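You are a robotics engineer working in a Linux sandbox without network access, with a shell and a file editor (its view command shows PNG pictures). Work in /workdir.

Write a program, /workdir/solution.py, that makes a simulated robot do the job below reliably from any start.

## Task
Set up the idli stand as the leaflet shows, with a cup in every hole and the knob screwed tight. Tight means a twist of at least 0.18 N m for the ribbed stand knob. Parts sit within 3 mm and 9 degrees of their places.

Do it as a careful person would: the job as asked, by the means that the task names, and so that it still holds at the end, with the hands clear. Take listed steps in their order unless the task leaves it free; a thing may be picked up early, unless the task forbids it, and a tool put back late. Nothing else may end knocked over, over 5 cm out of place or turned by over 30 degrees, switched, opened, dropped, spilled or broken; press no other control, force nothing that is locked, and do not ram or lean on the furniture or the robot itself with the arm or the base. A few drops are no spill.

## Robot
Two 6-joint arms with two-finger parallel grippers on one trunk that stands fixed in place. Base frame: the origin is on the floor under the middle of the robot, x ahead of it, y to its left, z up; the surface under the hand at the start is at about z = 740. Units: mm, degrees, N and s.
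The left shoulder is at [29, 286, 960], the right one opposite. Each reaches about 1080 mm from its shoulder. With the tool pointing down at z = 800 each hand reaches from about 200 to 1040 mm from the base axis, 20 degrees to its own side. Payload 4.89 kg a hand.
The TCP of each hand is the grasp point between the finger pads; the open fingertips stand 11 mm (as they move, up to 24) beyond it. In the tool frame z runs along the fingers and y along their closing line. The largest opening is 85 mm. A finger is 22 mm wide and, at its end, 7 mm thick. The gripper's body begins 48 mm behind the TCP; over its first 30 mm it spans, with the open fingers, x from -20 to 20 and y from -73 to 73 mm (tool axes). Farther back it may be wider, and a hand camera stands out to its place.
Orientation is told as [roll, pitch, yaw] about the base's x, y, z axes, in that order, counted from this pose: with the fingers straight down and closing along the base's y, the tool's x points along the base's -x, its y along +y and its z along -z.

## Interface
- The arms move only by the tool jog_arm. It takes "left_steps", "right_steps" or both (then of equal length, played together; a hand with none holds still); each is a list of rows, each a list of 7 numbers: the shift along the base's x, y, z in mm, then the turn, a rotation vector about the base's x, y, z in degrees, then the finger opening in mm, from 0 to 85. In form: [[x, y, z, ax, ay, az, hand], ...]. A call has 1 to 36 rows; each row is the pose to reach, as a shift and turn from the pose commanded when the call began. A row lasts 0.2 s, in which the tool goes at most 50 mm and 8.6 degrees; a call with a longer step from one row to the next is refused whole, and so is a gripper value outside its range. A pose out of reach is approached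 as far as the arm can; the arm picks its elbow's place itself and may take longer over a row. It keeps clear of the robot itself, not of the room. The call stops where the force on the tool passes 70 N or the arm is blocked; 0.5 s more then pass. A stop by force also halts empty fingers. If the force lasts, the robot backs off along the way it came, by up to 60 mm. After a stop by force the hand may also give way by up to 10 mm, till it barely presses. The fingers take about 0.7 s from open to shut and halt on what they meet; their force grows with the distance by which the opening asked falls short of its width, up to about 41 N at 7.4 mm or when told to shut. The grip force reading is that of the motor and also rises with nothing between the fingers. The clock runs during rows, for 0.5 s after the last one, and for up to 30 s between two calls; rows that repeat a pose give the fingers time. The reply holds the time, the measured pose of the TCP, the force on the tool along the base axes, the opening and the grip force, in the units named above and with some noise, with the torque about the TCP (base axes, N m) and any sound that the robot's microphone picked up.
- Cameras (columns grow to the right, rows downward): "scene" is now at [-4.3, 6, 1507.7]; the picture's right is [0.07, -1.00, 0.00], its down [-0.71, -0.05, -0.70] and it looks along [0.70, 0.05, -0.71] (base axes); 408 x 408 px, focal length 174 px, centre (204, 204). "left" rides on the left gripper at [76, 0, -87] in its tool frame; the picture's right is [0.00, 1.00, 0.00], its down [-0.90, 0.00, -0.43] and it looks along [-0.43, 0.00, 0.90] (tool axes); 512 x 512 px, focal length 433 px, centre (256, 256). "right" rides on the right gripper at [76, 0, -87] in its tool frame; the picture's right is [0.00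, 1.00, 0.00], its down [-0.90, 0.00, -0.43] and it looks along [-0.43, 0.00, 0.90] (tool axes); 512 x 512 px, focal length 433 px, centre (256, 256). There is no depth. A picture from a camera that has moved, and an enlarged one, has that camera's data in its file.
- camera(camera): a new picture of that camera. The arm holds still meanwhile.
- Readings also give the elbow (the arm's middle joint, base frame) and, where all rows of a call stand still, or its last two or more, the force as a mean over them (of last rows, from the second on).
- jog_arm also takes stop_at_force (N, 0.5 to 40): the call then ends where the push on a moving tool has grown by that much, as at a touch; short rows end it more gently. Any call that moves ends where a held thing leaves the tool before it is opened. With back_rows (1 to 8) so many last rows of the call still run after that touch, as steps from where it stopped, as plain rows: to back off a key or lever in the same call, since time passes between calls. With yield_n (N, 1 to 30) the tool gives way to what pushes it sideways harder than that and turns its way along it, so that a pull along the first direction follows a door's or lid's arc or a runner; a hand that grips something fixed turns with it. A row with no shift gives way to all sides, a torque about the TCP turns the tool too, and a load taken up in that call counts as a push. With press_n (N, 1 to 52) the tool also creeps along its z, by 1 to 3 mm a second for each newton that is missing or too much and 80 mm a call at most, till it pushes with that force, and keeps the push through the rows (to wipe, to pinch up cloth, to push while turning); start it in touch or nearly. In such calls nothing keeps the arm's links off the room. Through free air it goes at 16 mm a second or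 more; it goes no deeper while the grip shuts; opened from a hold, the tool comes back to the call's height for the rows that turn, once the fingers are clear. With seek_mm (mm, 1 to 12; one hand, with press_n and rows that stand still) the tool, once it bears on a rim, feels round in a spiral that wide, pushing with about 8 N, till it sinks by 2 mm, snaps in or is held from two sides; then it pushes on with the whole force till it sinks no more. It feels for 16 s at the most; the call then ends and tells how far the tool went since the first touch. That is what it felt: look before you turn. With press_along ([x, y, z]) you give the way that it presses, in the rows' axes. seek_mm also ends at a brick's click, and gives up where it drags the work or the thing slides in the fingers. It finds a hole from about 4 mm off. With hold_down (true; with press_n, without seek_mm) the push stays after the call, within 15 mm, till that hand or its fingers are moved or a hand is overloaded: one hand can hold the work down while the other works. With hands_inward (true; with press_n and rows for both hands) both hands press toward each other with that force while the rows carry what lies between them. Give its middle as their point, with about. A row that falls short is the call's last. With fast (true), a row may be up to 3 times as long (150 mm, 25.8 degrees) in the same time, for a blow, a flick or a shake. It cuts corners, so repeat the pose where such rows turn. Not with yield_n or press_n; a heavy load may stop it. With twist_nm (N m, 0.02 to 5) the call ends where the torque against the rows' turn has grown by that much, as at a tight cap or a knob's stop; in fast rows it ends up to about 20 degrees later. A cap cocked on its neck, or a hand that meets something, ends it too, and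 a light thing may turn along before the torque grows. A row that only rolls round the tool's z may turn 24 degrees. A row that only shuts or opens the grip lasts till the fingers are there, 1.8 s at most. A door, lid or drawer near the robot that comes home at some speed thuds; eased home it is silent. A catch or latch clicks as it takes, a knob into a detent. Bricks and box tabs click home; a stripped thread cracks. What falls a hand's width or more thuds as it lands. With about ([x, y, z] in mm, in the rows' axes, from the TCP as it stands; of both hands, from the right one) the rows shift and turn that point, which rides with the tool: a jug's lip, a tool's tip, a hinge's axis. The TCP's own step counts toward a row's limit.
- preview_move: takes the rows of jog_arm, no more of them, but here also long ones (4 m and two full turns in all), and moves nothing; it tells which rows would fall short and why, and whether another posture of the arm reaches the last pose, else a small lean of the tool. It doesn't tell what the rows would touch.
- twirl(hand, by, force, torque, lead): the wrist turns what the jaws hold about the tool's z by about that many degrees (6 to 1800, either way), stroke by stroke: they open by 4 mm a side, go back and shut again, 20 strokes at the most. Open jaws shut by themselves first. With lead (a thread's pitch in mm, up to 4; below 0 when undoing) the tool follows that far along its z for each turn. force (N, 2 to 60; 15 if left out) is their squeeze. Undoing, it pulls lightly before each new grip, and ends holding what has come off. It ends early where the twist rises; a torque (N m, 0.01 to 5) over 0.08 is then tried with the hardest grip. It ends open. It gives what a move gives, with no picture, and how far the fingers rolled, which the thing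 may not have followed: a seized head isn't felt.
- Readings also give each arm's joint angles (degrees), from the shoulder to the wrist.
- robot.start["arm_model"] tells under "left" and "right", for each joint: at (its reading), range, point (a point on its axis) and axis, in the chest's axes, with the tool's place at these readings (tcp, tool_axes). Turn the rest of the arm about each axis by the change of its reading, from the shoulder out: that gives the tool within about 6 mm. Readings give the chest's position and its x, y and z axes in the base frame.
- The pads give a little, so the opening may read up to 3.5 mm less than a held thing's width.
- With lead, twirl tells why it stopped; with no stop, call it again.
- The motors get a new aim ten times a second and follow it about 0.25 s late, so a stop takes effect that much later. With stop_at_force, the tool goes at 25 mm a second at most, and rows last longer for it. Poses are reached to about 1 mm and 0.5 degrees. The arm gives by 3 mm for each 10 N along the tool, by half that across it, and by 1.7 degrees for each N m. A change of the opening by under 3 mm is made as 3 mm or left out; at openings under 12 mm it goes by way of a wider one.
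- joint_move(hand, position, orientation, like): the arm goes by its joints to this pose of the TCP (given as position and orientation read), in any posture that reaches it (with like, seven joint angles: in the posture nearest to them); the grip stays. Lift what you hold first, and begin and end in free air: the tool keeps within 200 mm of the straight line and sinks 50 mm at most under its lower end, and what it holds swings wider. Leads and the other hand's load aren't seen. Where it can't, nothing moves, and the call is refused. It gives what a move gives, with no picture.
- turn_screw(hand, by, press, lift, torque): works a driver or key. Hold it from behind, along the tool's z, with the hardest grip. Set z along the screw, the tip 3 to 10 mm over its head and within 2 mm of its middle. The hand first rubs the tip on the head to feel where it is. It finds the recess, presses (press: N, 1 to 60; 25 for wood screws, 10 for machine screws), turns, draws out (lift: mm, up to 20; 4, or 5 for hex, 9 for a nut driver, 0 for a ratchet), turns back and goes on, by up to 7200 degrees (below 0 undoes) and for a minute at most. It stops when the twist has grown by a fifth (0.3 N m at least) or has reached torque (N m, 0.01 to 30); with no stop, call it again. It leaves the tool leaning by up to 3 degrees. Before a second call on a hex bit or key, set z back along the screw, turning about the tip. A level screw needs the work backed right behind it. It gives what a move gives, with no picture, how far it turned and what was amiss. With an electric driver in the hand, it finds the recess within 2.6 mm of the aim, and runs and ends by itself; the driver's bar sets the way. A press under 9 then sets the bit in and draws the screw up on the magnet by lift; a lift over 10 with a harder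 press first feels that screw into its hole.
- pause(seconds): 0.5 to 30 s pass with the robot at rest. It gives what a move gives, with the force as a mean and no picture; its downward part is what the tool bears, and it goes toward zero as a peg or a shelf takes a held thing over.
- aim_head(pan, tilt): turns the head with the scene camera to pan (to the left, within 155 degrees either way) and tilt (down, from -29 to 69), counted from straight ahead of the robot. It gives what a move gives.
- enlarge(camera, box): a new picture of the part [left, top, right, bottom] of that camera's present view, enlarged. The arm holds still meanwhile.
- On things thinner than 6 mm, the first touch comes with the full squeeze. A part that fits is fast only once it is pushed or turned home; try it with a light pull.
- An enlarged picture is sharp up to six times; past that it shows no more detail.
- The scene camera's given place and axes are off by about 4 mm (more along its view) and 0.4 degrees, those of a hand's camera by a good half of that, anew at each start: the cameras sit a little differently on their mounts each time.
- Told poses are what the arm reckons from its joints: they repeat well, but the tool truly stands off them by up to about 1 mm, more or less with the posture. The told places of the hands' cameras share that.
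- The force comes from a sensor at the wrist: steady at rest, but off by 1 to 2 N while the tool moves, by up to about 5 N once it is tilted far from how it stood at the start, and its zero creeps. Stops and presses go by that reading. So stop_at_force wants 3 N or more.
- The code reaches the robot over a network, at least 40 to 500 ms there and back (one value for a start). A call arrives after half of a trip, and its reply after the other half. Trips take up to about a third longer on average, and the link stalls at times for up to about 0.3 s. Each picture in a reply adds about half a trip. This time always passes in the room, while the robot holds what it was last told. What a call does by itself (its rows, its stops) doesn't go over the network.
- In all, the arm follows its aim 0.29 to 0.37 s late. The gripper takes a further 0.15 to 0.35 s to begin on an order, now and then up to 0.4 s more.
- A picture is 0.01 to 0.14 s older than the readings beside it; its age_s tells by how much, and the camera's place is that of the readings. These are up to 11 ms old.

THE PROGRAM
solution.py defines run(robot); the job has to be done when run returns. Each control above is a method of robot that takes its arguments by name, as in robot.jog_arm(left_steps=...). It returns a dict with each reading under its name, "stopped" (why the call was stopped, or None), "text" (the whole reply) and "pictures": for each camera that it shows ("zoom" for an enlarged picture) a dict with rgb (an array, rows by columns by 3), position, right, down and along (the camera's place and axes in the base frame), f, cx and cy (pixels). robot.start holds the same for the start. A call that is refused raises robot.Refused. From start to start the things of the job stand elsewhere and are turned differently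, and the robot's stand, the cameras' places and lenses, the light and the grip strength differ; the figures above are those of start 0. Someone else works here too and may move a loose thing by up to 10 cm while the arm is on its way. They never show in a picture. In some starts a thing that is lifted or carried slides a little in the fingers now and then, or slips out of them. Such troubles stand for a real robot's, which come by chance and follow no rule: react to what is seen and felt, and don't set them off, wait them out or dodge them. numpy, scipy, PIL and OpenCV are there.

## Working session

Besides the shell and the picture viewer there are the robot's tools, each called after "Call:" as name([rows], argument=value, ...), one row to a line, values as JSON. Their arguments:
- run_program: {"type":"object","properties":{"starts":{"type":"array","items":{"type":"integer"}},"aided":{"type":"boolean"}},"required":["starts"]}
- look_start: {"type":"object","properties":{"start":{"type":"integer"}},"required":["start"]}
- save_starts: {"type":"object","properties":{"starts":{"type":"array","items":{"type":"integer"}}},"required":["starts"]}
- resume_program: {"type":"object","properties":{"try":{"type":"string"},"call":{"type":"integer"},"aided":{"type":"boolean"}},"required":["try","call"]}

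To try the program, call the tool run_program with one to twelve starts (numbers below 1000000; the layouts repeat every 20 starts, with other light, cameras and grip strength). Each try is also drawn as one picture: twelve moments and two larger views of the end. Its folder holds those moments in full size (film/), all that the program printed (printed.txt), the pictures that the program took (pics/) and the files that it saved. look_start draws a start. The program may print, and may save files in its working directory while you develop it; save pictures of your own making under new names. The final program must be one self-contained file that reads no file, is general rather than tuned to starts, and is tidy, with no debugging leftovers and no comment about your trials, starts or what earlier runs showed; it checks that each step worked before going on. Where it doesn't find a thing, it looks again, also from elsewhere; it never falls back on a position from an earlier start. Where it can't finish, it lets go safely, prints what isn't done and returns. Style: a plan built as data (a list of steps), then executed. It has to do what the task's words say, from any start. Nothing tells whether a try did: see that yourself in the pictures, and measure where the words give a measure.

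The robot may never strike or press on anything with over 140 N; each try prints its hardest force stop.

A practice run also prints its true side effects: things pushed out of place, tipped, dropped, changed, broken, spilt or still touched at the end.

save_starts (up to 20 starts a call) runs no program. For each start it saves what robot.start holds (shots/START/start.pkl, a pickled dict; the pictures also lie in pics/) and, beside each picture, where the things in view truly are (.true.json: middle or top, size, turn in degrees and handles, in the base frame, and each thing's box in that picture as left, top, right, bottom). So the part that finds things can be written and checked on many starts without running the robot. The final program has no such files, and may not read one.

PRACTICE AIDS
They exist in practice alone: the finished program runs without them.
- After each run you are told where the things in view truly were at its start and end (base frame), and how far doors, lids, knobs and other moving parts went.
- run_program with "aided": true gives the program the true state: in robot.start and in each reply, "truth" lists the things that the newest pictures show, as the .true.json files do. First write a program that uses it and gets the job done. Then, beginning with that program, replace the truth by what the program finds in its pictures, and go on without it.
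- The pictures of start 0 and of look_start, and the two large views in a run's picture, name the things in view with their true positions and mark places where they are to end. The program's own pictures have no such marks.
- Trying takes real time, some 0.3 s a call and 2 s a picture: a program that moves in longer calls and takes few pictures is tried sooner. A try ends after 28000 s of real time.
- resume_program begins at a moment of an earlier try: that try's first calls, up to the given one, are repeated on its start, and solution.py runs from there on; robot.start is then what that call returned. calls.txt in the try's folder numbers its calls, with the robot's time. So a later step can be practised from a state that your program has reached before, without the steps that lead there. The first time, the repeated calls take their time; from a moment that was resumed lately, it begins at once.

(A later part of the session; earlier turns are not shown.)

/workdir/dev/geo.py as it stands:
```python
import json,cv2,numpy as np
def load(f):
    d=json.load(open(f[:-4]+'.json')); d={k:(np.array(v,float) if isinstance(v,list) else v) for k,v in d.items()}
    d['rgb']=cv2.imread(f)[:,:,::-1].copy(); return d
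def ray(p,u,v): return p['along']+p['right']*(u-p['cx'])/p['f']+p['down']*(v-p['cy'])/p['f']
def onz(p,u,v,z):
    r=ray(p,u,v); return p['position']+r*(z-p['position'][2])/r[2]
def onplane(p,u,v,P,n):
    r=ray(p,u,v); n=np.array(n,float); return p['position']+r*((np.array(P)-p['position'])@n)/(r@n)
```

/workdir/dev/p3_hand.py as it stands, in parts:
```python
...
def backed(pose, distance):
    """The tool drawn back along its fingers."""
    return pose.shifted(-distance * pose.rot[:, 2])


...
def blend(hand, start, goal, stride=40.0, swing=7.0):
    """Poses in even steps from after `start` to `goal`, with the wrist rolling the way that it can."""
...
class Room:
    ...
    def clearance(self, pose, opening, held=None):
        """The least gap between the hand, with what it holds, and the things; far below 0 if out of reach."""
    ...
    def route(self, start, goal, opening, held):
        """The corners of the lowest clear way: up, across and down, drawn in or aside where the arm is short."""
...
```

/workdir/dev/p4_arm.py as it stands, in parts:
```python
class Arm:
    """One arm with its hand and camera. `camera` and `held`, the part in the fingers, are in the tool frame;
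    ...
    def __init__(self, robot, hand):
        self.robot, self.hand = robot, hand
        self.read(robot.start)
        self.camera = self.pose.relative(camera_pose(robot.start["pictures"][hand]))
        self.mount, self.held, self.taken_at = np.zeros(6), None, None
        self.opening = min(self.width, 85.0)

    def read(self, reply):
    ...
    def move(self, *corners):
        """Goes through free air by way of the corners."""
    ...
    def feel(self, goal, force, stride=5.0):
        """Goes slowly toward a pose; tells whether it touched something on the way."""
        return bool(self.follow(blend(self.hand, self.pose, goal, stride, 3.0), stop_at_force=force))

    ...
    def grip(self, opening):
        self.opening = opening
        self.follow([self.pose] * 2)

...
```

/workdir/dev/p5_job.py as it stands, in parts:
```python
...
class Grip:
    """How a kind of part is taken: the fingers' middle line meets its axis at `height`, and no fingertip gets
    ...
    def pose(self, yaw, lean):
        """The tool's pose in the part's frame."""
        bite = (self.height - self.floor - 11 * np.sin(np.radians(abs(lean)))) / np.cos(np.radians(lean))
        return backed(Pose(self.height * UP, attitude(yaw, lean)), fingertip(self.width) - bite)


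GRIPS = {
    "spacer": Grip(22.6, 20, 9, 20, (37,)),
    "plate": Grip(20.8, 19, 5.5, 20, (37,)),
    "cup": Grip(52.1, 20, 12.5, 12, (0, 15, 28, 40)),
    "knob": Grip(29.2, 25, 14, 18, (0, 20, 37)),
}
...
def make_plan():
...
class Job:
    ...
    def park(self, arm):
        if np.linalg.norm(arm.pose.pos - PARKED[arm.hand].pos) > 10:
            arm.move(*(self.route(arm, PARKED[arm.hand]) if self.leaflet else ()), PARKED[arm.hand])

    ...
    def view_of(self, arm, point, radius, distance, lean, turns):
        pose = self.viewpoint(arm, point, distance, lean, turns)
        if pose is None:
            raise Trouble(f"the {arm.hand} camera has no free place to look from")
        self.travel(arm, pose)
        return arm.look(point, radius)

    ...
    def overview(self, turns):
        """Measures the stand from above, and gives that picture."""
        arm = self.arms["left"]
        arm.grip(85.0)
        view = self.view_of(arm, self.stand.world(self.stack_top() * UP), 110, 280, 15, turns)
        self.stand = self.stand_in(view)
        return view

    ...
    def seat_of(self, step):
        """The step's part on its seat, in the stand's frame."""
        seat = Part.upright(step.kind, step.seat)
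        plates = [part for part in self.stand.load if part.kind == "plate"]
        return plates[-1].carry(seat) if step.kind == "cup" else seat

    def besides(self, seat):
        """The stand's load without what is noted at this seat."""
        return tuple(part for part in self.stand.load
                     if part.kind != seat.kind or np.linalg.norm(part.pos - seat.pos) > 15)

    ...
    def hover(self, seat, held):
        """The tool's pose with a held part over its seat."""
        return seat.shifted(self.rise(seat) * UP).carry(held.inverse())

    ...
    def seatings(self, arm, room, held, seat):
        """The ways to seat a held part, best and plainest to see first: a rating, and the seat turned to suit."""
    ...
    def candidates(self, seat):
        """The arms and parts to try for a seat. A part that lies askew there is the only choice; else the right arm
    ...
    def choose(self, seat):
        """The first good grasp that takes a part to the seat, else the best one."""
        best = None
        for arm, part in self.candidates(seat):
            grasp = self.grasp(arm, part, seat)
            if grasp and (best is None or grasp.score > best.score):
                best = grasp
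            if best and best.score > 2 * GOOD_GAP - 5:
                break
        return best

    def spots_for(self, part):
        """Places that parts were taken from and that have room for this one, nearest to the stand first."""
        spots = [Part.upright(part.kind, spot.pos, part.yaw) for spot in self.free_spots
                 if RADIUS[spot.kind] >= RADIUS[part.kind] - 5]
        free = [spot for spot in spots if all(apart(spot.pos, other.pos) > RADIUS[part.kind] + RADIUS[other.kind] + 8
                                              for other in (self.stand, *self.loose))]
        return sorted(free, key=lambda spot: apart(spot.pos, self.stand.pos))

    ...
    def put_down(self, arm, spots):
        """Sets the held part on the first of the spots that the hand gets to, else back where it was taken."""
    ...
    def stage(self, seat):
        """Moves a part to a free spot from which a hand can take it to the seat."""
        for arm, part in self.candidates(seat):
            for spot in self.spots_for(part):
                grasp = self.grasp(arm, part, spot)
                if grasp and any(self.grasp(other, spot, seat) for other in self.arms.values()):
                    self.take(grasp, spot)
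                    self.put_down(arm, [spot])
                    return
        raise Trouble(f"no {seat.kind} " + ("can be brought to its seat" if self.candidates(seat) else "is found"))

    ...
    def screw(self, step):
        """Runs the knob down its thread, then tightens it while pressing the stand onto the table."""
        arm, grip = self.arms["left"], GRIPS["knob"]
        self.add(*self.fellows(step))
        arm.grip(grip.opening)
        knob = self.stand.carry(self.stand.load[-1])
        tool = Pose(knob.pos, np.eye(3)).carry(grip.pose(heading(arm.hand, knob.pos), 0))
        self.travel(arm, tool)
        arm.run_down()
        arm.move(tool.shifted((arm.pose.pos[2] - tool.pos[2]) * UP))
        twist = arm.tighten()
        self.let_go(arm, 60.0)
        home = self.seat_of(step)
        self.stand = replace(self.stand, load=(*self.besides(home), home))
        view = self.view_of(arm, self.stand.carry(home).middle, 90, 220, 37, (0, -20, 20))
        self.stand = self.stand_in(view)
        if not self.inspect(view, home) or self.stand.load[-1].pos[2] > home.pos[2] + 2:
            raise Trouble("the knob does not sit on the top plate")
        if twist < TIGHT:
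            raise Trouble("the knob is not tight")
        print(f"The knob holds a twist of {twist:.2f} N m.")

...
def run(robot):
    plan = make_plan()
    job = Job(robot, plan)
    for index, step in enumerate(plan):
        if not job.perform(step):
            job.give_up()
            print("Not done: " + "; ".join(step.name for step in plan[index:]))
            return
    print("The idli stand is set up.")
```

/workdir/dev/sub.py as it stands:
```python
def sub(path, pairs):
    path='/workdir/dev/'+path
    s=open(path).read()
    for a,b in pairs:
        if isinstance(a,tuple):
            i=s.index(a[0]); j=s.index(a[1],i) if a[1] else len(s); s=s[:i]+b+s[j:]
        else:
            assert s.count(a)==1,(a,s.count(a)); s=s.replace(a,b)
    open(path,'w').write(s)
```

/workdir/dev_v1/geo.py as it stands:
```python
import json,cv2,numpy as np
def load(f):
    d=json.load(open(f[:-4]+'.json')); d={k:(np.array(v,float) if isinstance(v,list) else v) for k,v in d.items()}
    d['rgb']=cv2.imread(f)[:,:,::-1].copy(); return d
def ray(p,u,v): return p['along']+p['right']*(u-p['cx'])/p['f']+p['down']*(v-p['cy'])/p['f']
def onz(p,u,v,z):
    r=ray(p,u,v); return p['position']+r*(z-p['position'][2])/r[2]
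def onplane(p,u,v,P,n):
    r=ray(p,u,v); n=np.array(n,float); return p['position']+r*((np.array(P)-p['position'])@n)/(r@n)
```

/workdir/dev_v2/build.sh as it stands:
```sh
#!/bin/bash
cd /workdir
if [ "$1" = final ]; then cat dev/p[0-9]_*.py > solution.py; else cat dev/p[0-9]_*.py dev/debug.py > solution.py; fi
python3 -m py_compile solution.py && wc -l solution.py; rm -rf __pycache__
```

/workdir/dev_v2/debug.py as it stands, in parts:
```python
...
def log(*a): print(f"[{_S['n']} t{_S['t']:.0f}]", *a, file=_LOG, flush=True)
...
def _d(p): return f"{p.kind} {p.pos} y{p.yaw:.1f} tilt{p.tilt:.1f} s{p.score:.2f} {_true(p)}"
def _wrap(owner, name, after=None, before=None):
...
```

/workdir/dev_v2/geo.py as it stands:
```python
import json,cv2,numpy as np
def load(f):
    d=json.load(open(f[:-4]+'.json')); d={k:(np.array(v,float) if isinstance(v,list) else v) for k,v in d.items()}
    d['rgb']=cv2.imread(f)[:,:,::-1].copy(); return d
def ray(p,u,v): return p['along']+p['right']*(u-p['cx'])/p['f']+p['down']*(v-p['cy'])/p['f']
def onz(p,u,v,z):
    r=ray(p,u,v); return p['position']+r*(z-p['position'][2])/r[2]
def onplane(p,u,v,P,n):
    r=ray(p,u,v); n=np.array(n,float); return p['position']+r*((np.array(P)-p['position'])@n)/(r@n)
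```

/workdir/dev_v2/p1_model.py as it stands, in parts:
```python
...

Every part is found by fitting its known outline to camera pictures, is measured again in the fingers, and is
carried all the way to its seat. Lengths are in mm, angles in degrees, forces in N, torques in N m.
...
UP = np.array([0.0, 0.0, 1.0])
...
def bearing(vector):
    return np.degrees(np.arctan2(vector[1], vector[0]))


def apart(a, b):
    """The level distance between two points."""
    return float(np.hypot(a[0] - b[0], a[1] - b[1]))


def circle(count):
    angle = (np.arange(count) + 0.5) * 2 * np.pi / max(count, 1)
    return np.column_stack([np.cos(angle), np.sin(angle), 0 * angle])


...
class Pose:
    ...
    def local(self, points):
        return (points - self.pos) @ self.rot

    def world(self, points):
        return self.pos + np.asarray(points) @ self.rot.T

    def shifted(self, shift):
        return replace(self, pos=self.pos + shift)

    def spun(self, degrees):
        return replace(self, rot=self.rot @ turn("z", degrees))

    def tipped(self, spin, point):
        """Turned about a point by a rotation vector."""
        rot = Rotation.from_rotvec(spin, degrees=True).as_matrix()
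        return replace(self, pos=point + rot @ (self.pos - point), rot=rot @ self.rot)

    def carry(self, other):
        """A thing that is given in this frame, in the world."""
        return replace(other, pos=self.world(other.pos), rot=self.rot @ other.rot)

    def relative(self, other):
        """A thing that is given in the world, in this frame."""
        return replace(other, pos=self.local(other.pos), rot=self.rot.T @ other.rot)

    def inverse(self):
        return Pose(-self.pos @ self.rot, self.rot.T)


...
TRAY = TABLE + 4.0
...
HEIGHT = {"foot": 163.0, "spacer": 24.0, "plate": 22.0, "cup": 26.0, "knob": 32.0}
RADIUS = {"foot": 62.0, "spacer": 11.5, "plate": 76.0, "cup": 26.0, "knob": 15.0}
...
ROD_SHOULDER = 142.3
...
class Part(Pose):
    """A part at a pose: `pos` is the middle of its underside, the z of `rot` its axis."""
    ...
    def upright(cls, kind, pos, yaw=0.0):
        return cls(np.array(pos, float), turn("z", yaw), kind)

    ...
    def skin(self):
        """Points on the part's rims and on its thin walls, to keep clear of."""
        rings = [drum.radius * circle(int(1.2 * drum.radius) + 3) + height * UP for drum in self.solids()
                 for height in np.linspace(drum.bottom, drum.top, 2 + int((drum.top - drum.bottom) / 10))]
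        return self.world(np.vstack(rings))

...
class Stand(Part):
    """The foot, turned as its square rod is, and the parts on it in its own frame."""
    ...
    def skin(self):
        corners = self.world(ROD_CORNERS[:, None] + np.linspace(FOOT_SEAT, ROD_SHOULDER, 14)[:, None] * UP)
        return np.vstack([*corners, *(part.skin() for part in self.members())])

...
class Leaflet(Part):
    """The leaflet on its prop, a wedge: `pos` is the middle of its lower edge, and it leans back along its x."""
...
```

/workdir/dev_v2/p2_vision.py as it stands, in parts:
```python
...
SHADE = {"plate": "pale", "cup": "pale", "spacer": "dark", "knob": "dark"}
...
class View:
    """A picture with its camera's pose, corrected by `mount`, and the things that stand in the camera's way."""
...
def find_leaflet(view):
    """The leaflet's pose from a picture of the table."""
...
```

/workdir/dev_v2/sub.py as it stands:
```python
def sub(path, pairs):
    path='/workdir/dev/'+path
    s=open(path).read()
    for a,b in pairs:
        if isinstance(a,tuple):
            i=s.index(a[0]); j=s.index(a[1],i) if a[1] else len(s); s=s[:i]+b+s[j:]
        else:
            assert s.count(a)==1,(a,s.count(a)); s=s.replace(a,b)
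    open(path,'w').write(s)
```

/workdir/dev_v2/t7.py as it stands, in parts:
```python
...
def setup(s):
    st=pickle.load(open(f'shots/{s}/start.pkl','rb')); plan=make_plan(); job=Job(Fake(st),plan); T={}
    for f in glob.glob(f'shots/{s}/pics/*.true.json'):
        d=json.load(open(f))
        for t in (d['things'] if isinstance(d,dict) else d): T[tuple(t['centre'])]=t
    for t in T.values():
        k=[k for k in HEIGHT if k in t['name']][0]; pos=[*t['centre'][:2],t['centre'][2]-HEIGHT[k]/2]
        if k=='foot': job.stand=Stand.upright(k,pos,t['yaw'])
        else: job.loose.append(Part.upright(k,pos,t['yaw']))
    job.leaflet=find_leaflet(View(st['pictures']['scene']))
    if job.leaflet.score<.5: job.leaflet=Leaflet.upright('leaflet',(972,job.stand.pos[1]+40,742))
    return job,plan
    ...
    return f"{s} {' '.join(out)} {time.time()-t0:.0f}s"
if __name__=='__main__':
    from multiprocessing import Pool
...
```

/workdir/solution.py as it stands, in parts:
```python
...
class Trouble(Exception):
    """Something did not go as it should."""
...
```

```bash
cd /workdir && nproc && cat > dev/t8.py <<'EOF'
"""Offline run of the whole plan with an ideal arm and noisy 'vision', on shuffled layouts."""
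import os; os.environ['OMP_NUM_THREADS']=os.environ['OPENBLAS_NUM_THREADS']='1'
import sys,io,contextlib,traceback; sys.path.insert(0,'dev')
import lib; from lib import *
cv2.setNumThreads(1)
W={}
class Fake:
    class Refused(Exception): pass
    def __init__(s,st): s.start=st
class Dummy:
    def behind(s,*a): return s
def follow(s,poses,**g):
    for p in poses:
        if 'stop_at_force' in g and s.held and W.get('down') and p.carry(s.held).pos[2]<TRAY-1: return 'touch'
        s.pose=Pose(p.pos,p.rot)
    if s.opening>0: s.width=s.opening
    elif not s.held: s.width=GRIPS[W['kind']].width
Arm.follow=follow
Arm.look=lambda s,*a: Dummy()
Arm.run_down=lambda s: setattr(s,'pose',s.pose.shifted(-4*UP))
Arm.tighten=lambda s: .3
def measure(s,*a):
    r=W['rng']; part=s.pose.carry(s.held); big=1+2*(r.random()<.08)
    if W.get('measured') is not s.taken_at:
        part=part.tipped(r.normal()*2.0*big*(.2 if part.kind=='plate' else 1)*s.pose.rot[:,1],part.world(GRIPS[part.kind].height*UP)).shifted(r.normal(size=3)*[1,1,.8]*big**.5)
    W['measured']=s.taken_at
    s.held=s.pose.relative(part); return True
Arm.measure_held=measure
def locate_(v,part,span):
    t=min(W['true'],key=lambda p:apart(p.pos,part.pos)); W['kind']=t.kind; W['taken']=t
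    return replace(t.shifted(W['rng'].normal(size=3)*.6),kind=part.kind,score=.6*(t.kind==part.kind))
lib.locate=locate_
def survey(s,step):
    for arm in s.arms.values(): arm.grip(85.); s.park(arm)
    s.leaflet=W['leaflet']
    if not s.stand.load: s.stand=W['stand']
    s.loose=[Part.upright(p.kind,p.pos+[*W['rng'].normal(size=2)*2,0],p.yaw) for p in W['true']]
    s.overview((0,-20,20,-40,40)); s.surveyed=True
Job.survey=survey
Job.stand_in=lambda s,v: s.stand
def sight_rod(s,arm):
    arm.grip(85.); point=s.stand.world((ROD_SHOULDER-8)*UP)
    for turns in ((-45,-35,-25),(0,-10),(45,35,25,15)): s.view_of(arm,point,42,210,37,turns)
Job.sight_rod=sight_rod
Job.aim=lambda s,arm,seat: seat
Job.lower=lambda s,arm,seat: arm.move(seat.carry(arm.held.inverse()))
def inspect(s,v,seat): s.stand=replace(s.stand,load=(*s.besides(seat),seat)); return True
Job.inspect=inspect
Job.inspect_all=lambda s,step: s.overview((0,-20,20,-40,40))
_take=Job.take
def take(s,g,seat):
    _take(s,g,seat); W['true'].remove(W['taken']); W['out'].append(f"{g.part.kind[0]}{g.arm.hand[0].upper()}{g.score:.0f}")
Job.take=take
_sd=Job.set_down
def sd(s,arm):
    W['down']=1; _sd(s,arm); W['down']=0; W['true'].append(s.loose[-1]); W['out'].append('DOWN')
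Job.set_down=sd
def layout(seed):
    r=np.random.default_rng(seed); s=seed%20; T={}
    st=pickle.load(open(f'shots/{s}/start.pkl','rb'))
    for f in glob.glob(f'shots/{s}/pics/*.true.json'):
        d=json.load(open(f))
        for t in (d['things'] if isinstance(d,dict) else d): T[tuple(t['centre'])]=t
    parts=[]; k_=seed>=20; shift=np.array([*np.clip(r.normal(size=2)*20,-35,35),0])*k_
    for t in T.values():
        k=[k for k in HEIGHT if k in t['name']]
        if not k: continue
        k=k[0]; pos=np.array([*t['centre'][:2],t['centre'][2]-HEIGHT[k]/2])+shift
        if k=='foot': stand=Stand.upright(k,pos,t['yaw']+k_*r.uniform(0,90))
        else: parts.append(Part.upright(k,pos,t['yaw']))
    leaflet=find_leaflet(View(st['pictures']['scene']))
    if leaflet.score<.5: leaflet=Leaflet.upright('leaflet',(972,stand.pos[1]+40,742))
    leaflet=leaflet.shifted(shift); skin=leaflet.skin(); skin=skin[skin[:,2]<800]
    def free(p,others):
        l=leaflet.local(p.pos)
        return all(apart(p.pos,o.pos)>RADIUS[p.kind]+RADIUS[o.kind]+22 for o in (stand,*others)) and not (l[0]>-RADIUS[p.kind]-25 and abs(l[1])<235+RADIUS[p.kind]) and 440<p.pos[0]<1030
    for k,n in (('cup',12),('spacer',3),('knob',1)):
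        while sum(p.kind==k for p in parts)<n:
            like=[p for p in parts if SHADE[p.kind]==SHADE[k] and p.kind!='plate'] or [Part.upright(k,stand.pos+[100,350,0])]
            p=Part.upright(k,like[r.integers(len(like))].pos+[*r.uniform(-120,120,2),0])
            if free(p,parts): parts.append(p)
    for i in r.choice(len(parts),5*k_,replace=False):
        for _ in range(30):
            p=Part.upright(parts[i].kind,parts[i].pos+[*r.uniform(-70,70,2),0],r.uniform(0,360))
            if free(p,parts[:i]+parts[i+1:]): parts[i]=p; break
    for i,p in enumerate(parts):
        if p.kind=='cup' and r.random()<.15: parts[i]=p.tipped(r.uniform(3,14)*circle(12)[r.integers(12)],p.middle).shifted(1.5*UP)
    W.clear(); W.update(rng=r,true=parts,stand=stand,leaflet=leaflet,out=[])
    return st
def one(seed):
    st=layout(seed); t0=time.time(); buf=io.StringIO()
    with contextlib.redirect_stdout(buf):
        try: run(Fake(st))
        except Exception: print(traceback.format_exc())
    L=[l[:110] for l in buf.getvalue().splitlines() if not l.startswith('The knob')]
    ok=L[-1].startswith('The idli')
    return f"{seed} {'ok' if ok else 'FAIL'} {time.time()-t0:.0f}s "+(' '.join(W['out']) if len(L)>1 or 'DOWN' in W['out'] or os.environ.get('V') else '')+''.join('\n    '+l for l in L[:len(L)-ok])
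if __name__=='__main__':
    from multiprocessing import Pool
    a=sys.argv[1:]; seeds=range(int(a[0][:-1]),int(a[1])) if a[0].endswith(':') else map(int,a)
    with Pool(os.cpu_count()) as P:
        for l in P.imap(one,seeds): print(l,flush=True)
EOF
V=1 timeout 550 python3 dev/t8.py 0: 20
```

```text
2
0 ok 39s sL17 pL17 cR14 cR13 cR15 cR15 sL17 pL17 cR14 cR15 cR15 cR15 sL16 pL17 cR17 cR17 cR16 cR15 kL18
1 ok 48s sL17 pL17 cR15 cR14 cR14 cR15 sL17 pL17 cR15 cR15 cR14 cR15 sL17 pL17 cR16 cR17 cR17 cR15 kL18
2 ok 49s sL17 pL17 cR14 cL14 cR15 cR15 sL17 pL17 cR14 cL14 cR15 cR15 sL17 pL17 cR17 cR15 cR15 cL15 kL18
3 ok 43s sL17 pL17 cR14 cL14 cR15 cR15 sL17 pL17 cR14 cL14 cR15 cR15 sL17 pL17 cR16 cR17 cR15 cR15 kL17
4 ok 41s sL17 pL16 cR15 cR14 cR14 cR14 sL17 pL16 cR14 cR15 cR15 cR15 sL17 pL17 cR17 cR18 cR16 cR15 kL18
5 ok 38s sL17 pL16 cR15 cR14 cR14 cR14 sL17 pL16 cR14 cR15 cR15 cR15 sL17 pL17 cR17 cR18 cR17 cR15 kL17
6 ok 30s sL17 pL17 cR14 cL14 cR15 cR15 sL17 pL17 cR14 cL15 cR15 cR15 sL17 pL17 cR14 cR17 cR14 cR15 kL18
7 ok 105s sL17 pL17 cR14 cL14 cR15 cR15 sL17 pL17 cR14 cL14 cR15 cR14 sL17 pL17 cR17 cR17 cR15 cR15 kL18
8 ok 115s sL16 pL17 cR15 cL10 cL15 cR15 sL17 pL17 cR15 cL13 cL15 cR15 sL17 pL17 cR15 cR17 cR16 cR15 kL17
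9 ok 39s sL17 pL17 cR14 cL14 cR15 cR15 sL17 pL17 cR14 cL14 cR15 cR15 sL17 pL17 cR17 cR17 cR15 cR15 kL18
10 ok 48s sL17 pL17 cR14 cL14 cR15 cR15 sL17 pL17 cR14 cL14 cR15 cR15 sL16 pL17 cR17 cR17 cR15 cR15 kL18
11 ok 56s sL17 pL16 cR15 cR14 cL14 cR14 sL17 pL17 cR14 cR13 cR15 cR15 sL17 pL17 cR17 cR17 cR15 cR15 kL18
12 ok 26s sL17 pL17 cR14 cL14 cR15 cR15 sL17 pL17 cR14 cL14 cR15 cR15 sL17 pL17 cR16 cR17 cR15 cR15 kL18
13 ok 65s sL17 pL17 cR14 cL14 cR15 cR15 sL17 pL17 cR14 cL15 cR15 cR15 sL17 pL17 cR17 cR18 cR15 cR15 kL17
14 ok 39s sL17 pL17 cR14 cR14 cR15 cR15 sL17 pL17 cR14 cR15 cR15 cR15 sL17 pL17 cR17 cR17 cR16 cR15 kL18
15 ok 35s sL17 pL17 cR14 cL14 cR15 cR15 sL17 pL17 cR14 cL15 cR15 cR15 sL17 pL17 cR16 cR17 cR15 cR15 kL18
16 ok 60s sL17 pL17 cR15 cL14 cL15 cR15 sL17 pL17 cL15 cL15 cR15 cR14 sL17 pL17 cR15 cR17 cL16 cR15 kL18
17 ok 41s sL17 pL17 cR14 cR14 cR15 cR15 sL17 pL17 cR14 cR15 cR15 cR15 sL17 pL17 cR17 cR17 cR16 cR15 kL18
18 ok 50s sL17 pL17 cR15 cR14 cR14 cR15 sL17 pL17 cR14 cR15 cR15 cR14 sL16 pL17 cR17 cR17 cR16 cR15 kL18
19 ok 60s sL17 pL17 cR14 cR14 cR15 cR15 sL17 pL17 cR14 cL14 cR15 cR15 sL17 pL17 cR17 cR17 cR17 cR15 kL18
```

```bash
cd /workdir && python3 dev/t8.py 20: 120 > /tmp/t8a.txt 2>&1; grep -c " ok " /tmp/t8a.txt
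```

```text
Still running in the background as job /tmp/bash_jobs.1000/437aadc72069 (pid 7451).
```

```bash
grep -c " ok " /tmp/t8a.txt; grep -v "ok [0-9]*s $" /tmp/t8a.txt | cut -c1-200
```

```text
47
57 ok 48s sL17 DOWN sL17 pL17 cR15 cR14 cR15 cR15 sL17 pL17 cR14 cL15 cR14 cR15 sL17 pL17 cR17 cR18 cR17 cR15 kL18
    slide spacer 1 down the rod: the spacer cannot be seated as it is held
```

```bash
grep -c " ok " /tmp/t8a.txt; grep -v "ok [0-9]*s $" /tmp/t8a.txt | cut -c1-200; tail -2 /tmp/t8a.txt; sort -k3 -n -r /tmp/t8a.txt | head -4 | cut -c1-40
```

```text
94
57 ok 48s sL17 DOWN sL17 pL17 cR15 cR14 cR15 cR15 sL17 pL17 cR14 cL15 cR14 cR15 sL17 pL17 cR17 cR18 cR17 cR15 kL18
    slide spacer 1 down the rod: the spacer cannot be seated as it is held
88 ok 51s sL17 DOWN sL16 pL17 cR14 cL15 cR15 cR15 sL17 pL17 cL14 cR15 cR15 cL13 sL17 pL17 cR17 cR17 cR15 cR15 kL18
    slide spacer 1 down the rod: the spacer cannot be seated as it is held
108 FAIL 318s sL17 pL17 cR15
    set cup 2 into plate 1: no cup can be brought to its seat
    set cup 2 into plate 1: no cup can be brought to its seat
    set cup 2 into plate 1: no cup can be brought to its seat
    set cup 2 into plate 1: no cup can be brought to its seat
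    set cup 2 into plate 1: no cup can be brought to its seat
    set cup 2 into plate 1: no cup can be brought to its seat
    set cup 2 into plate 1: no cup can be brought to its seat
    set cup 2 into plate 1: no cup can be brought to its seat
    Not done: set cup 2 into plate 1; set cup 3 into plate 1; set cup 4 into plate 1; check the cups of plate 1; s
113 ok 37s 
114 ok 35s 
108 FAIL 318s sL17 pL17 cR15
93 ok 85s 
53 ok 80s 
47 ok 79s 
```

```bash
cd /workdir && cat > dev/t9.py <<'EOF'
import sys; sys.path.insert(0,'dev')
from t8 import *
import t8
seed=int(sys.argv[1]); st=layout(seed); plan=make_plan(); job=Job(Fake(st),plan)
job.stand,job.leaflet,job.loose=W['stand'],W['leaflet'],list(W['true'])
print('stand',job.stand.pos,job.stand.yaw,'leaflet',job.leaflet.pos,job.leaflet.yaw)
for step in plan[:3]: job.stand=replace(job.stand,load=(*job.stand.load,job.seat_of(step)))
seat=job.stand.carry(job.seat_of(plan[3])); print('seat',seat.pos)
for arm in job.arms.values():
    room=job.room(arm)
    for lean in (-15,0,8,15,22,28,34,40,46,52):
        held=GRIPS['cup'].pose(0,lean).relative(Part.upright('cup',(0,0,0))); o=job.seatings(arm,room,held,seat)
        best=[]
        for spin in range(0,360,10):
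            p=seat.spun(spin).carry(held.inverse())
            best.append((min(room.clearance(q,64.1) for q in (p,p.shifted(40*UP),backed(p,30),backed(p,60))),spin))
        print(arm.hand,lean,[(round(s,1),round(bearing(-t.carry(held.inverse()).rot[:,0]))) for s,t in o][:6],'best gap',np.round(max(best),1),'reachable',sum(b>-100 for b,_ in best))
EOF
python3 dev/t9.py 108; python3 dev/t9.py 8; tail -6 /tmp/t8a.txt | cut -c1-150
```

```text
stand [862.    62.03 739.5 ] 139.61150012636767 leaflet [1007.    103.05  742.  ] 0.0
seat [865.78  15.18 768.5 ]
left -15 [] best gap [ -2.4 100. ] reachable 15
left 0 [(np.float64(0.9), -40), (np.float64(0.8), -50), (np.float64(0.7), -60), (np.float64(-0.5), 130), (np.float64(-0.6), 140), (np.float64(-3.6), -70)] best gap [  6. 130.] reachable 33
left 8 [(np.float64(3.2), -60), (np.float64(-0.7), -80), (np.float64(-0.8), -70), (np.float64(-5.7), -90)] best gap [  4.8 150. ] reachable 18
left 15 [] best gap [ -2.4 280. ] reachable 18
left 22 [] best gap [ -2.1 280. ] reachable 18
left 28 [] best gap [ -1.3 280. ] reachable 18
left 34 [] best gap [ -0.3 280. ] reachable 18
left 40 [] best gap [  0.5 280. ] reachable 18
left 46 [] best gap [ -1.9 230. ] reachable 17
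left 52 [] best gap [  0.5 170. ] reachable 16
right -15 [] best gap [ -0.6 130. ] reachable 13
right 0 [] best gap [-100.  350.] reachable 0
right 8 [(np.float64(-2.0), 90), (np.float64(-2.2), 100)] best gap [  2.8 310. ] reachable 15
right 15 [(np.float64(1.4), 90), (np.float64(1.1), 100)] best gap [  6.1 310. ] reachable 16
right 22 [(np.float64(5.4), 90), (np.float64(3.1), 80), (np.float64(1.2), 100), (np.float64(0.0), 110)] best gap [  6.1 310. ] reachable 17
right 28 [(np.float64(5.3), 90), (np.float64(5.1), 100), (np.float64(3.1), 80), (np.float64(-0.1), 110)] best gap [  6.1 310. ] reachable 17
right 34 [(np.float64(5.2), 90), (np.float64(5.0), 100), (np.float64(3.7), 80), (np.float64(-0.3), 110)] best gap [  6. 310.] reachable 17
right 40 [(np.float64(5.0), 90), (np.float64(4.9), 100), (np.float64(4.2), 80), (np.float64(2.0), 70), (np.float64(-0.4), 110)] best gap [  5.8 310. ] reachable 17
right 46 [(np.float64(4.8), 90), (np.float64(4.6), 100), (np.float64(3.9), 80), (np.float64(3.9), 70), (np.float64(-0.6), 110)] best gap [  5.6 310. ] reachable 17
right 52 [(np.float64(4.5), 90), (np.float64(4.2), 100), (np.float64(3.9), 70), (np.float64(3.6), 80)] best gap [  5.3 310. ] reachable 16
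stand [827.   61.  739.5] 129.0 leaflet [972. 101. 742.] 0.0
seat [822.09  14.26 768.5 ]
left -15 [] best gap [ -0.6 130. ] reachable 21
left 0 [(np.float64(4.8), -51), (np.float64(4.7), -61), (np.float64(4.6), -71), (np.float64(3.6), 119), (np.float64(3.5), 129), (np.float64(1.1), -81)] best gap [  6. 130.] reachable 33
left 8 [(np.float64(3.0), -71), (np.float64(1.7), 79), (np.float64(-0.1), 119), (np.float64(-0.8), -91), (np.float64(-1.0), -101), (np.float64(-1.7), -81)] best gap [  5.4 350. ] reachable 30
left 15 [(np.float64(1.0), 79), (np.float64(0.8), 89)] best gap [  6.1 310. ] reachable 24
left 22 [(np.float64(1.0), 79), (np.float64(-1.3), 69)] best gap [  6.1 310. ] reachable 22
left 28 [(np.float64(-1.2), 69)] best gap [  3.8 300. ] reachable 20
left 34 [(np.float64(-0.6), 69)] best gap [  4.4 300. ] reachable 20
left 40 [(np.float64(1.7), 59)] best gap [  2.6 290. ] reachable 19
left 46 [(np.float64(3.6), 59)] best gap [  4.5 290. ] reachable 18
left 52 [(np.float64(3.3), 59)] best gap [  4.2 290. ] reachable 18
right -15 [(np.float64(1.2), -51), (np.float64(0.6), -61)] best gap [  6. 180.] reachable 18
right 0 [(np.float64(4.3), -51), (np.float64(4.2), -61), (np.float64(4.1), -71), (np.float64(4.0), 119), (np.float64(3.9), 129), (np.float64(0.3), -91)] best gap [  6. 130.] reachable 33
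right 8 [(np.float64(4.3), 119), (np.float64(2.1), 79), (np.float64(1.9), 89), (np.float64(0.6), 129), (np.float64(-0.1), 139), (np.float64(-1.4), -71)] best gap [5.8 0. ] reachable 25
right 15 [(np.float64(5.5), 79), (np.float64(5.3), 89), (np.float64(4.3), 99), (np.float64(4.1), 109), (np.float64(0.8), 129), (np.float64(0.4), 119)] best gap [  6.1 310. ] reachable 21
right 22 [(np.float64(5.5), 79), (np.float64(5.3), 89), (np.float64(4.1), 99), (np.float64(4.0), 109), (np.float64(3.2), 69), (np.float64(0.3), 119)] best gap [  6.1 310. ] reachable 19
right 28 [(np.float64(5.4), 79), (np.float64(5.3), 89), (np.float64(4.0), 99), (np.float64(3.8), 109), (np.float64(3.2), 69), (np.float64(0.1), 119)] best gap [  6.1 310. ] reachable 19
right 34 [(np.float64(5.3), 79), (np.float64(5.2), 89), (np.float64(3.9), 99), (np.float64(3.8), 69), (np.float64(3.7), 109), (np.float64(-0.0), 119)] best gap [  6. 310.] reachable 19
right 40 [(np.float64(5.2), 79), (np.float64(5.0), 89), (np.float64(4.3), 69), (np.float64(3.7), 99), (np.float64(3.5), 109), (np.float64(2.1), 59)] best gap [  5.8 310. ] reachable 19
right 46 [(np.float64(4.9), 79), (np.float64(4.7), 89), (np.float64(4.1), 69), (np.float64(4.0), 59), (np.float64(3.6), 99), (np.float64(3.4), 109)] best gap [  5.6 310. ] reachable 19
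right 52 [(np.float64(4.7), 79), (np.float64(4.4), 89), (np.float64(3.8), 59), (np.float64(3.5), 69), (np.float64(3.5), 99), (np.float64(3.2), 109)] best gap [  5.3 310. ] reachable 17
109 ok 36s 
110 ok 39s 
111 ok 70s 
112 ok 25s 
113 ok 37s 
114 ok 35s 
```

```bash
cd /workdir && cat > dev/t10.py <<'EOF'
import sys; sys.path.insert(0,'dev')
from t8 import *
seed=int(sys.argv[1]); st=layout(seed); plan=make_plan(); job=Job(Fake(st),plan)
job.stand,job.leaflet,job.loose=W['stand'],W['leaflet'],list(W['true'])
for step in plan[:3]: job.stand=replace(job.stand,load=(*job.stand.load,job.seat_of(step)))
seat=job.stand.carry(job.seat_of(plan[3]))
np.set_printoptions(precision=0)
for hand,lean in (('right',28),('right',40),('left',0)):
    arm=job.arms[hand]; cup=min([p for p in job.loose if p.kind=='cup'],key=lambda p:apart(p.pos,(650,-100))); room=job.room(arm,cup)
    tool=GRIPS['cup'].pose(0,lean); held=tool.relative(Part.upright('cup',(0,0,0)))
    start=Pose(cup.pos,np.eye(3)).carry(tool).shifted(40*UP)
    for sc,t in job.seatings(arm,room,held,seat)[:2]:
        goal=job.hover(t,held); print(hand,lean,round(sc,1),'goal',goal.pos,round(bearing(-goal.rot[:,0])),'route',room.route(start,goal,52.1,held) is not None)
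        print('  up ',np.array([room.clearance(goal.shifted(d*UP),52.1,held) for d in range(0,160,20)]))
        print('  back',np.array([room.clearance(backed(goal,d),52.1,held) for d in range(0,160,20)]))
        for rise in (30,90,150):
            level=max(start.pos[2],goal.pos[2],min(start.pos[2],goal.pos[2])+rise)
            c=[p.shifted((level-p.pos[2])*UP) for p in (start,goal)]
            print('  across',rise,np.array([room.clearance(p,52.1,held) for p in blend(hand,*c,20,7)]))
EOF
python3 dev/t10.py 108; tail -5 /tmp/t8a.txt | cut -c1-150
```

```text
right 28 5.3 goal [866.   7. 844.] 90 route True
  up  [15. 15. 15. 15. 18. 22. 22. 22.]
  back [15. 22. 22. 22. 22. 22. 22. 22.]
  across 30 [22. 22. 22. 22. 22. 22. 22. 22. 22. 22. 22. 22. 15.]
  across 90 [22. 22. 22. 22. 22. 22. 22. 22. 22. 22. 22. 22. 15.]
  across 150 [22. 22. 22. 22. 22. 22. 22. 22. 22. 22. 22. 22. 22.]
right 28 5.1 goal [867.   7. 844.] 100 route True
  up  [  15.   15.   15.   15.   18.   22.   22. -100.]
  back [15. 22. 22. 22. 22. 22. 22. 22.]
  across 30 [22. 22. 22. 22. 22. 22. 22. 22. 22. 22. 22. 22. 22. 22. 15.]
  across 90 [22. 22. 22. 22. 22. 22. 22. 22. 22. 22. 22. 22. 22. 22. 15.]
  across 150 [22. 22. 22. 22. 22. 22. 22. 22. 22. 22. 22. 22. 22. 22. 22.]
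right 40 5.0 goal [866.   3. 843.] 90 route True
  up  [15. 15. 15. 15. 18. 22. 22. 22.]
  back [15. 22. 22. 22. 22. 22. 22. 22.]
  across 30 [22. 22. 22. 22. 22. 22. 22. 22. 22. 22. 22. 22. 15.]
  across 90 [22. 22. 22. 22. 22. 22. 22. 22. 22. 22. 22. 22. 15.]
  across 150 [22. 22. 22. 22. 22. 22. 22. 22. 22. 22. 22. 22. 22.]
right 40 4.9 goal [868.   3. 843.] 100 route True
  up  [15. 15. 15. 15. 18. 22. 22. 22.]
  back [15. 22. 22. 22. 22. 22. 22. 22.]
  across 30 [22. 22. 22. 22. 22. 22. 22. 22. 22. 22. 22. 22. 22. 22. 15.]
  across 90 [22. 22. 22. 22. 22. 22. 22. 22. 22. 22. 22. 22. 22. 22. 15.]
  across 150 [22. 22. 22. 22. 22. 22. 22. 22. 22. 22. 22. 22. 22. 22. 22.]
left 0 0.9 goal [866.  15. 841.] -40 route True
  up  [   9.    9. -100. -100. -100. -100. -100. -100.]
  back [   9.    9. -100. -100. -100. -100. -100. -100.]
  across 30 [22. 22. 22. 22. 22. 22. 22. 15. -3. -0.  9.]
  across 90 [  22.   22.   22.   22.   22.   22.   22.   22.   22.   18. -100.]
  across 150 [  22.   22.   22.   22.   22.   22.   22.   22. -100. -100. -100.]
left 0 0.8 goal [866.  15. 841.] -50 route True
  up  [  14.   14. -100. -100. -100. -100. -100. -100.]
  back [  14.   14. -100. -100. -100. -100. -100. -100.]
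  across 30 [22. 22. 22. 22. 22. 22. 22. 14. -2.  8. 14.]
  across 90 [  22.   22.   22.   22.   22.   22.   22.   22.   22.   21. -100.]
  across 150 [  22.   22.   22.   22.   22.   22.   22.   22. -100. -100. -100.]
110 ok 39s 
111 ok 70s 
112 ok 25s 
113 ok 37s 
114 ok 35s 
```

```bash
cd /workdir && sed -i 's/^seat=job.stand.carry(job.seat_of(plan\[3\])); print.*/seat=job.stand.carry(job.seat_of(plan[int(sys.argv[2])])); print("seat",seat.pos)/; s/for step in plan\[:3\]/for step in plan[:2]/; s/(round(s,1),round/(round(float(s),1),round/' dev/t9.py && for k in 4 5 2; do python3 dev/t9.py 108 $k | grep -v " -15 \| 46 \| 52 \| 34 \| 22 " | cut -c1-170; done; tail -15 /tmp/t8a.txt | cut -c1-150
```

```text
stand [862.    62.03 739.5 ] 139.61150012636767 leaflet [1007.    103.05  742.  ] 0.0
seat [908.85  65.81 768.5 ]
left 0 [] best gap [-100.  350.] reachable 0
left 8 [(3.6, -20), (-0.7, 30), (-4.4, 10), (-4.7, 20), (-5.0, 0), (-5.1, -10)] best gap [  4.8 210. ] reachable 14
left 15 [] best gap [ -3.2 120. ] reachable 16
left 28 [] best gap [ -2.2 120. ] reachable 16
left 40 [] best gap [ -0.8 120. ] reachable 16
right 0 [] best gap [-100.  350.] reachable 0
right 8 [] best gap [-100.  350.] reachable 0
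right 15 [] best gap [-100.  350.] reachable 0
right 28 [] best gap [-10.6 300. ] reachable 11
right 40 [] best gap [ -4.6 310. ] reachable 13
stand [862.    62.03 739.5 ] 139.61150012636767 leaflet [1007.    103.05  742.  ] 0.0
seat [858.22 108.88 768.5 ]
left 0 [(4.8, -40), (4.7, -50), (4.4, 50), (4.3, 60), (4.2, 70), (3.9, -120)] best gap [  6.1 320. ] reachable 33
left 8 [(5.6, -40), (5.0, -50), (4.9, -30), (4.6, -130), (4.1, -120), (2.8, 70)] best gap [ 5.9 90. ] reachable 33
left 15 [(5.7, -40), (5.7, -80), (5.3, -90), (4.9, -50), (4.8, -30), (4.7, -60)] best gap [  6.5 140. ] reachable 25
left 28 [(6.4, -30), (5.6, -80), (5.5, -40), (5.3, -90), (4.6, -50), (4.6, -60)] best gap [  6.6 190. ] reachable 21
left 40 [(6.2, -30), (5.4, -80), (5.2, -40), (5.1, -90), (4.4, -50), (4.3, -60)] best gap [  6.4 190. ] reachable 19
right 0 [] best gap [-100.  350.] reachable 0
right 8 [] best gap [-100.  350.] reachable 0
right 15 [] best gap [ -7.7 220. ] reachable 8
right 28 [(2.0, -30)] best gap [  6.6 190. ] reachable 13
right 40 [(2.2, -20), (1.8, -30)] best gap [  6.4 190. ] reachable 14
stand [862.    62.03 739.5 ] 139.61150012636767 leaflet [1007.    103.05  742.  ] 0.0
seat [815.15  58.25 768.5 ]
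left 0 [(5.0, -30), (4.9, -40), (4.5, 40), (4.4, 50), (3.9, -130), (3.8, -140)] best gap [ 6.1 40. ] reachable 33
left 8 [(5.7, -40), (5.2, -30), (5.2, 50), (4.7, 40), (4.7, -50), (4.3, 60)] best gap [  5.9 270. ] reachable 33
left 15 [(6.3, 0), (5.9, 10), (5.8, -40), (5.3, 50), (5.2, -20), (5.1, -30)] best gap [  6.5 220. ] reachable 28
left 28 [(6.2, -50), (6.2, 0), (5.9, 10), (5.8, 60), (5.5, -40), (5.1, -20)] best gap [  6.7 280. ] reachable 22
left 40 [(6.0, -50), (6.0, 0), (5.6, 10), (5.6, 60), (5.3, -40), (4.8, 50)] best gap [  6.5 280. ] reachable 20
right 0 [(1.0, 40), (0.8, 50), (0.5, -30), (0.4, -40), (-0.2, 140), (-0.3, 150)] best gap [ 6.1 40. ] reachable 33
right 8 [(5.6, 50), (5.2, 40), (4.8, 60), (4.8, -30), (2.6, 10), (2.4, 0)] best gap [  5.9 270. ] reachable 21
right 15 [(6.2, 0), (6.0, 10), (5.7, 50), (5.3, -40), (5.1, 40), (5.0, 30)] best gap [  6.5 220. ] reachable 19
right 28 [(6.3, 60), (6.1, 0), (6.1, 10), (5.5, 50), (5.1, -40), (4.8, 30)] best gap [  6.7 280. ] reachable 18
right 40 [(6.1, 60), (5.9, 0), (5.8, 10), (5.3, 50), (4.8, -40), (4.5, 30)] best gap [  6.5 280. ] reachable 17
    set cup 2 into plate 1: no cup can be brought to its seat
    set cup 2 into plate 1: no cup can be brought to its seat
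    set cup 2 into plate 1: no cup can be brought to its seat
    set cup 2 into plate 1: no cup can be brought to its seat
    set cup 2 into plate 1: no cup can be brought to its seat
    set cup 2 into plate 1: no cup can be brought to its seat
    set cup 2 into plate 1: no cup can be brought to its seat
    set cup 2 into plate 1: no cup can be brought to its seat
    Not done: set cup 2 into plate 1; set cup 3 into plate 1; set cup 4 into plate 1; check the cups of plate 1; s
109 ok 36s 
110 ok 39s 
111 ok 70s 
112 ok 25s 
113 ok 37s 
114 ok 35s 
```

```bash
cd /workdir && kill -- -$(cat /tmp/bash_jobs.1000/437aadc72069/pid); python3 - <<'EOF'
exec(open('dev/sub.py').read())
sub('p5_job.py',[('Grip(52.1, 20, 12.5, 12, (0, 15, 28, 40))','Grip(52.1, 20, 12.5, 12, (0, 7, 15, 28, 40))')])
EOF
cat > /tmp/t11.py <<'EOF'
import sys,faulthandler; sys.path.insert(0,'dev')
faulthandler.dump_traceback_later(150,exit=True)
from t8 import *
print(one(int(sys.argv[1])))
EOF
(V=1 python3 /tmp/t11.py 115 2>&1 | head -14 | cut -c1-200) & (V=1 python3 /tmp/t11.py 108 2>&1 | head -14 | cut -c1-200); wait
```

```text
115 ok 57s sL17 pL17 cR15 cL10 cL15 cR15 sL17 pL17 cR15 cL13 cL15 cR15 sL17 pL17 cR17 cL15 cR15 cR14 kL17
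108 ok 60s sL17 pL17 cR15 cL10 cL15 cR15 sL17 pL17 cL15 cR15 cR14 cL13 sL17 pL17 cR14 cR17 cL15 cR15 kL17
```

```bash
cd /workdir && cat > /tmp/t12.py <<'EOF'
import sys,faulthandler; sys.path.insert(0,'dev')
faulthandler.dump_traceback_later(140,exit=True)
from t8 import *
GRIPS['cup']=replace(GRIPS['cup'],leans=(0,15,28,40))
_s=Job.stage
def st(s,seat):
    print('stage',W['out'],seat.pos,len(s.spots_for(seat)),len(s.candidates(seat)),file=sys.stderr,flush=True); t=time.time()
    try: return _s(s,seat)
    finally: print('  took',round(time.time()-t),file=sys.stderr,flush=True)
Job.stage=st
print(one(int(sys.argv[1])))
EOF
python3 /tmp/t12.py 115 2>&1 | head -24 | cut -c1-170
```

```text
stage ['sL17', 'pL17', 'cR15'] [900.67  51.01 768.5 ] 2 22
  took 45
stage ['sL17', 'pL17', 'cR15'] [900.67  51.01 768.5 ] 2 22
  took 45
stage ['sL17', 'pL17', 'cR15'] [900.67  51.01 768.5 ] 2 22
Timeout (0:02:20)!
Thread 0x00007f5b06ce5780 (most recent call first):
  File "/workdir/dev/p3_hand.py", line 107 in clearance
  File "/workdir/dev/p5_job.py", line 339 in rate
  File "/workdir/dev/p5_job.py", line 353 in seatings
  File "/workdir/dev/p5_job.py", line 371 in grasp
  File "/workdir/dev/p5_job.py", line 553 in stage
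  File "/tmp/t12.py", line 8 in st
  File "/workdir/dev/p5_job.py", line 571 in add
  File "/workdir/dev/p5_job.py", line 633 in perform
  File "/workdir/dev/p5_job.py", line 657 in run
  File "/workdir/dev/t8.py", line 93 in one
  File "/tmp/t12.py", line 11 in <module>
```

```bash
cd /workdir && python3 - <<'EOF'
exec(open('dev/sub.py').read())
sub('p5_job.py',[(('''        for arm, part in self.candidates(seat):
            for spot in self.spots_for(part):''','''        raise Trouble(f"no {seat.kind} " +'''),
'''        spots = [spot for spot in self.spots_for(seat) if any(self.grasp(arm, spot, seat) for arm in self.arms.values())]
        for spot, (arm, part) in product(spots, self.candidates(seat)):
            grasp = self.grasp(arm, part, spot)
            if grasp:
                self.take(grasp, spot)
                self.put_down(arm, [spot])
                return
''')])
s=open('dev/p5_job.py').read()
s=s.replace('''        spots = [spot for spot in self.spots_for(seat) if any(self.grasp(arm, spot, seat) for arm in self.arms.values())]
''','''        spots = [spot for spot in self.spots_for(seat)
                 if any(self.grasp(arm, spot, seat) for arm in self.arms.values())]
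''')
open('dev/p5_job.py','w').write(s)
EOF
cat > dev/extra_refuse.py <<'EOF'

# force the recovery paths: refuse seatings once per listed step
_REFUSE = {"slide spacer 1 down the rod": "origin", "slide plate 1 down the rod": "origin", "set cup 1 into plate 1": "origin",
           "set cup 4 into plate 1": "spot", "slide spacer 2 down the rod": "spot", "slide plate 2 down the rod": "spot",
           "set cup 2 into plate 2": "stage", "set the knob on the rod's thread": "origin"}
_now = {"mode": None, "hide": False}
_perf2 = Job.perform
def _p2(s, step):
    _now["mode"] = _REFUSE.get(step.name)
    return _perf2(s, step)
Job.perform = _p2
_bring2 = Job.bring
def _b2(s, arm, seat):
    r = _bring2(s, arm, seat)
    if _now["mode"] in ("origin", "spot"):
        _now["hide"], _now["mode"] = _now["mode"] == "origin", None
        raise Trouble("TEST refusal")
    return r
Job.bring = _b2
_spots2 = Job.spots_for
def _s2(s, part):
    if _now["hide"]:
        _now["hide"] = False
        return []
    return _spots2(s, part)
Job.spots_for = _s2
_choose2 = Job.choose
def _c2(s, seat):
    if _now["mode"] == "stage":
        _now["mode"] = None
        log("TEST stage")
        return None
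    return _choose2(s, seat)
Job.choose = _c2
_wrap(Job, "set_down", lambda r, b, s, arm: log("  set_down", _d(s.loose[-1])))
EOF
dev/build.sh final; cp solution.py dev/final_solution.py.txt; cat dev/p[0-9]_*.py dev/debug.py dev/extra_refuse.py > solution.py
```

```text
1587 solution.py
```

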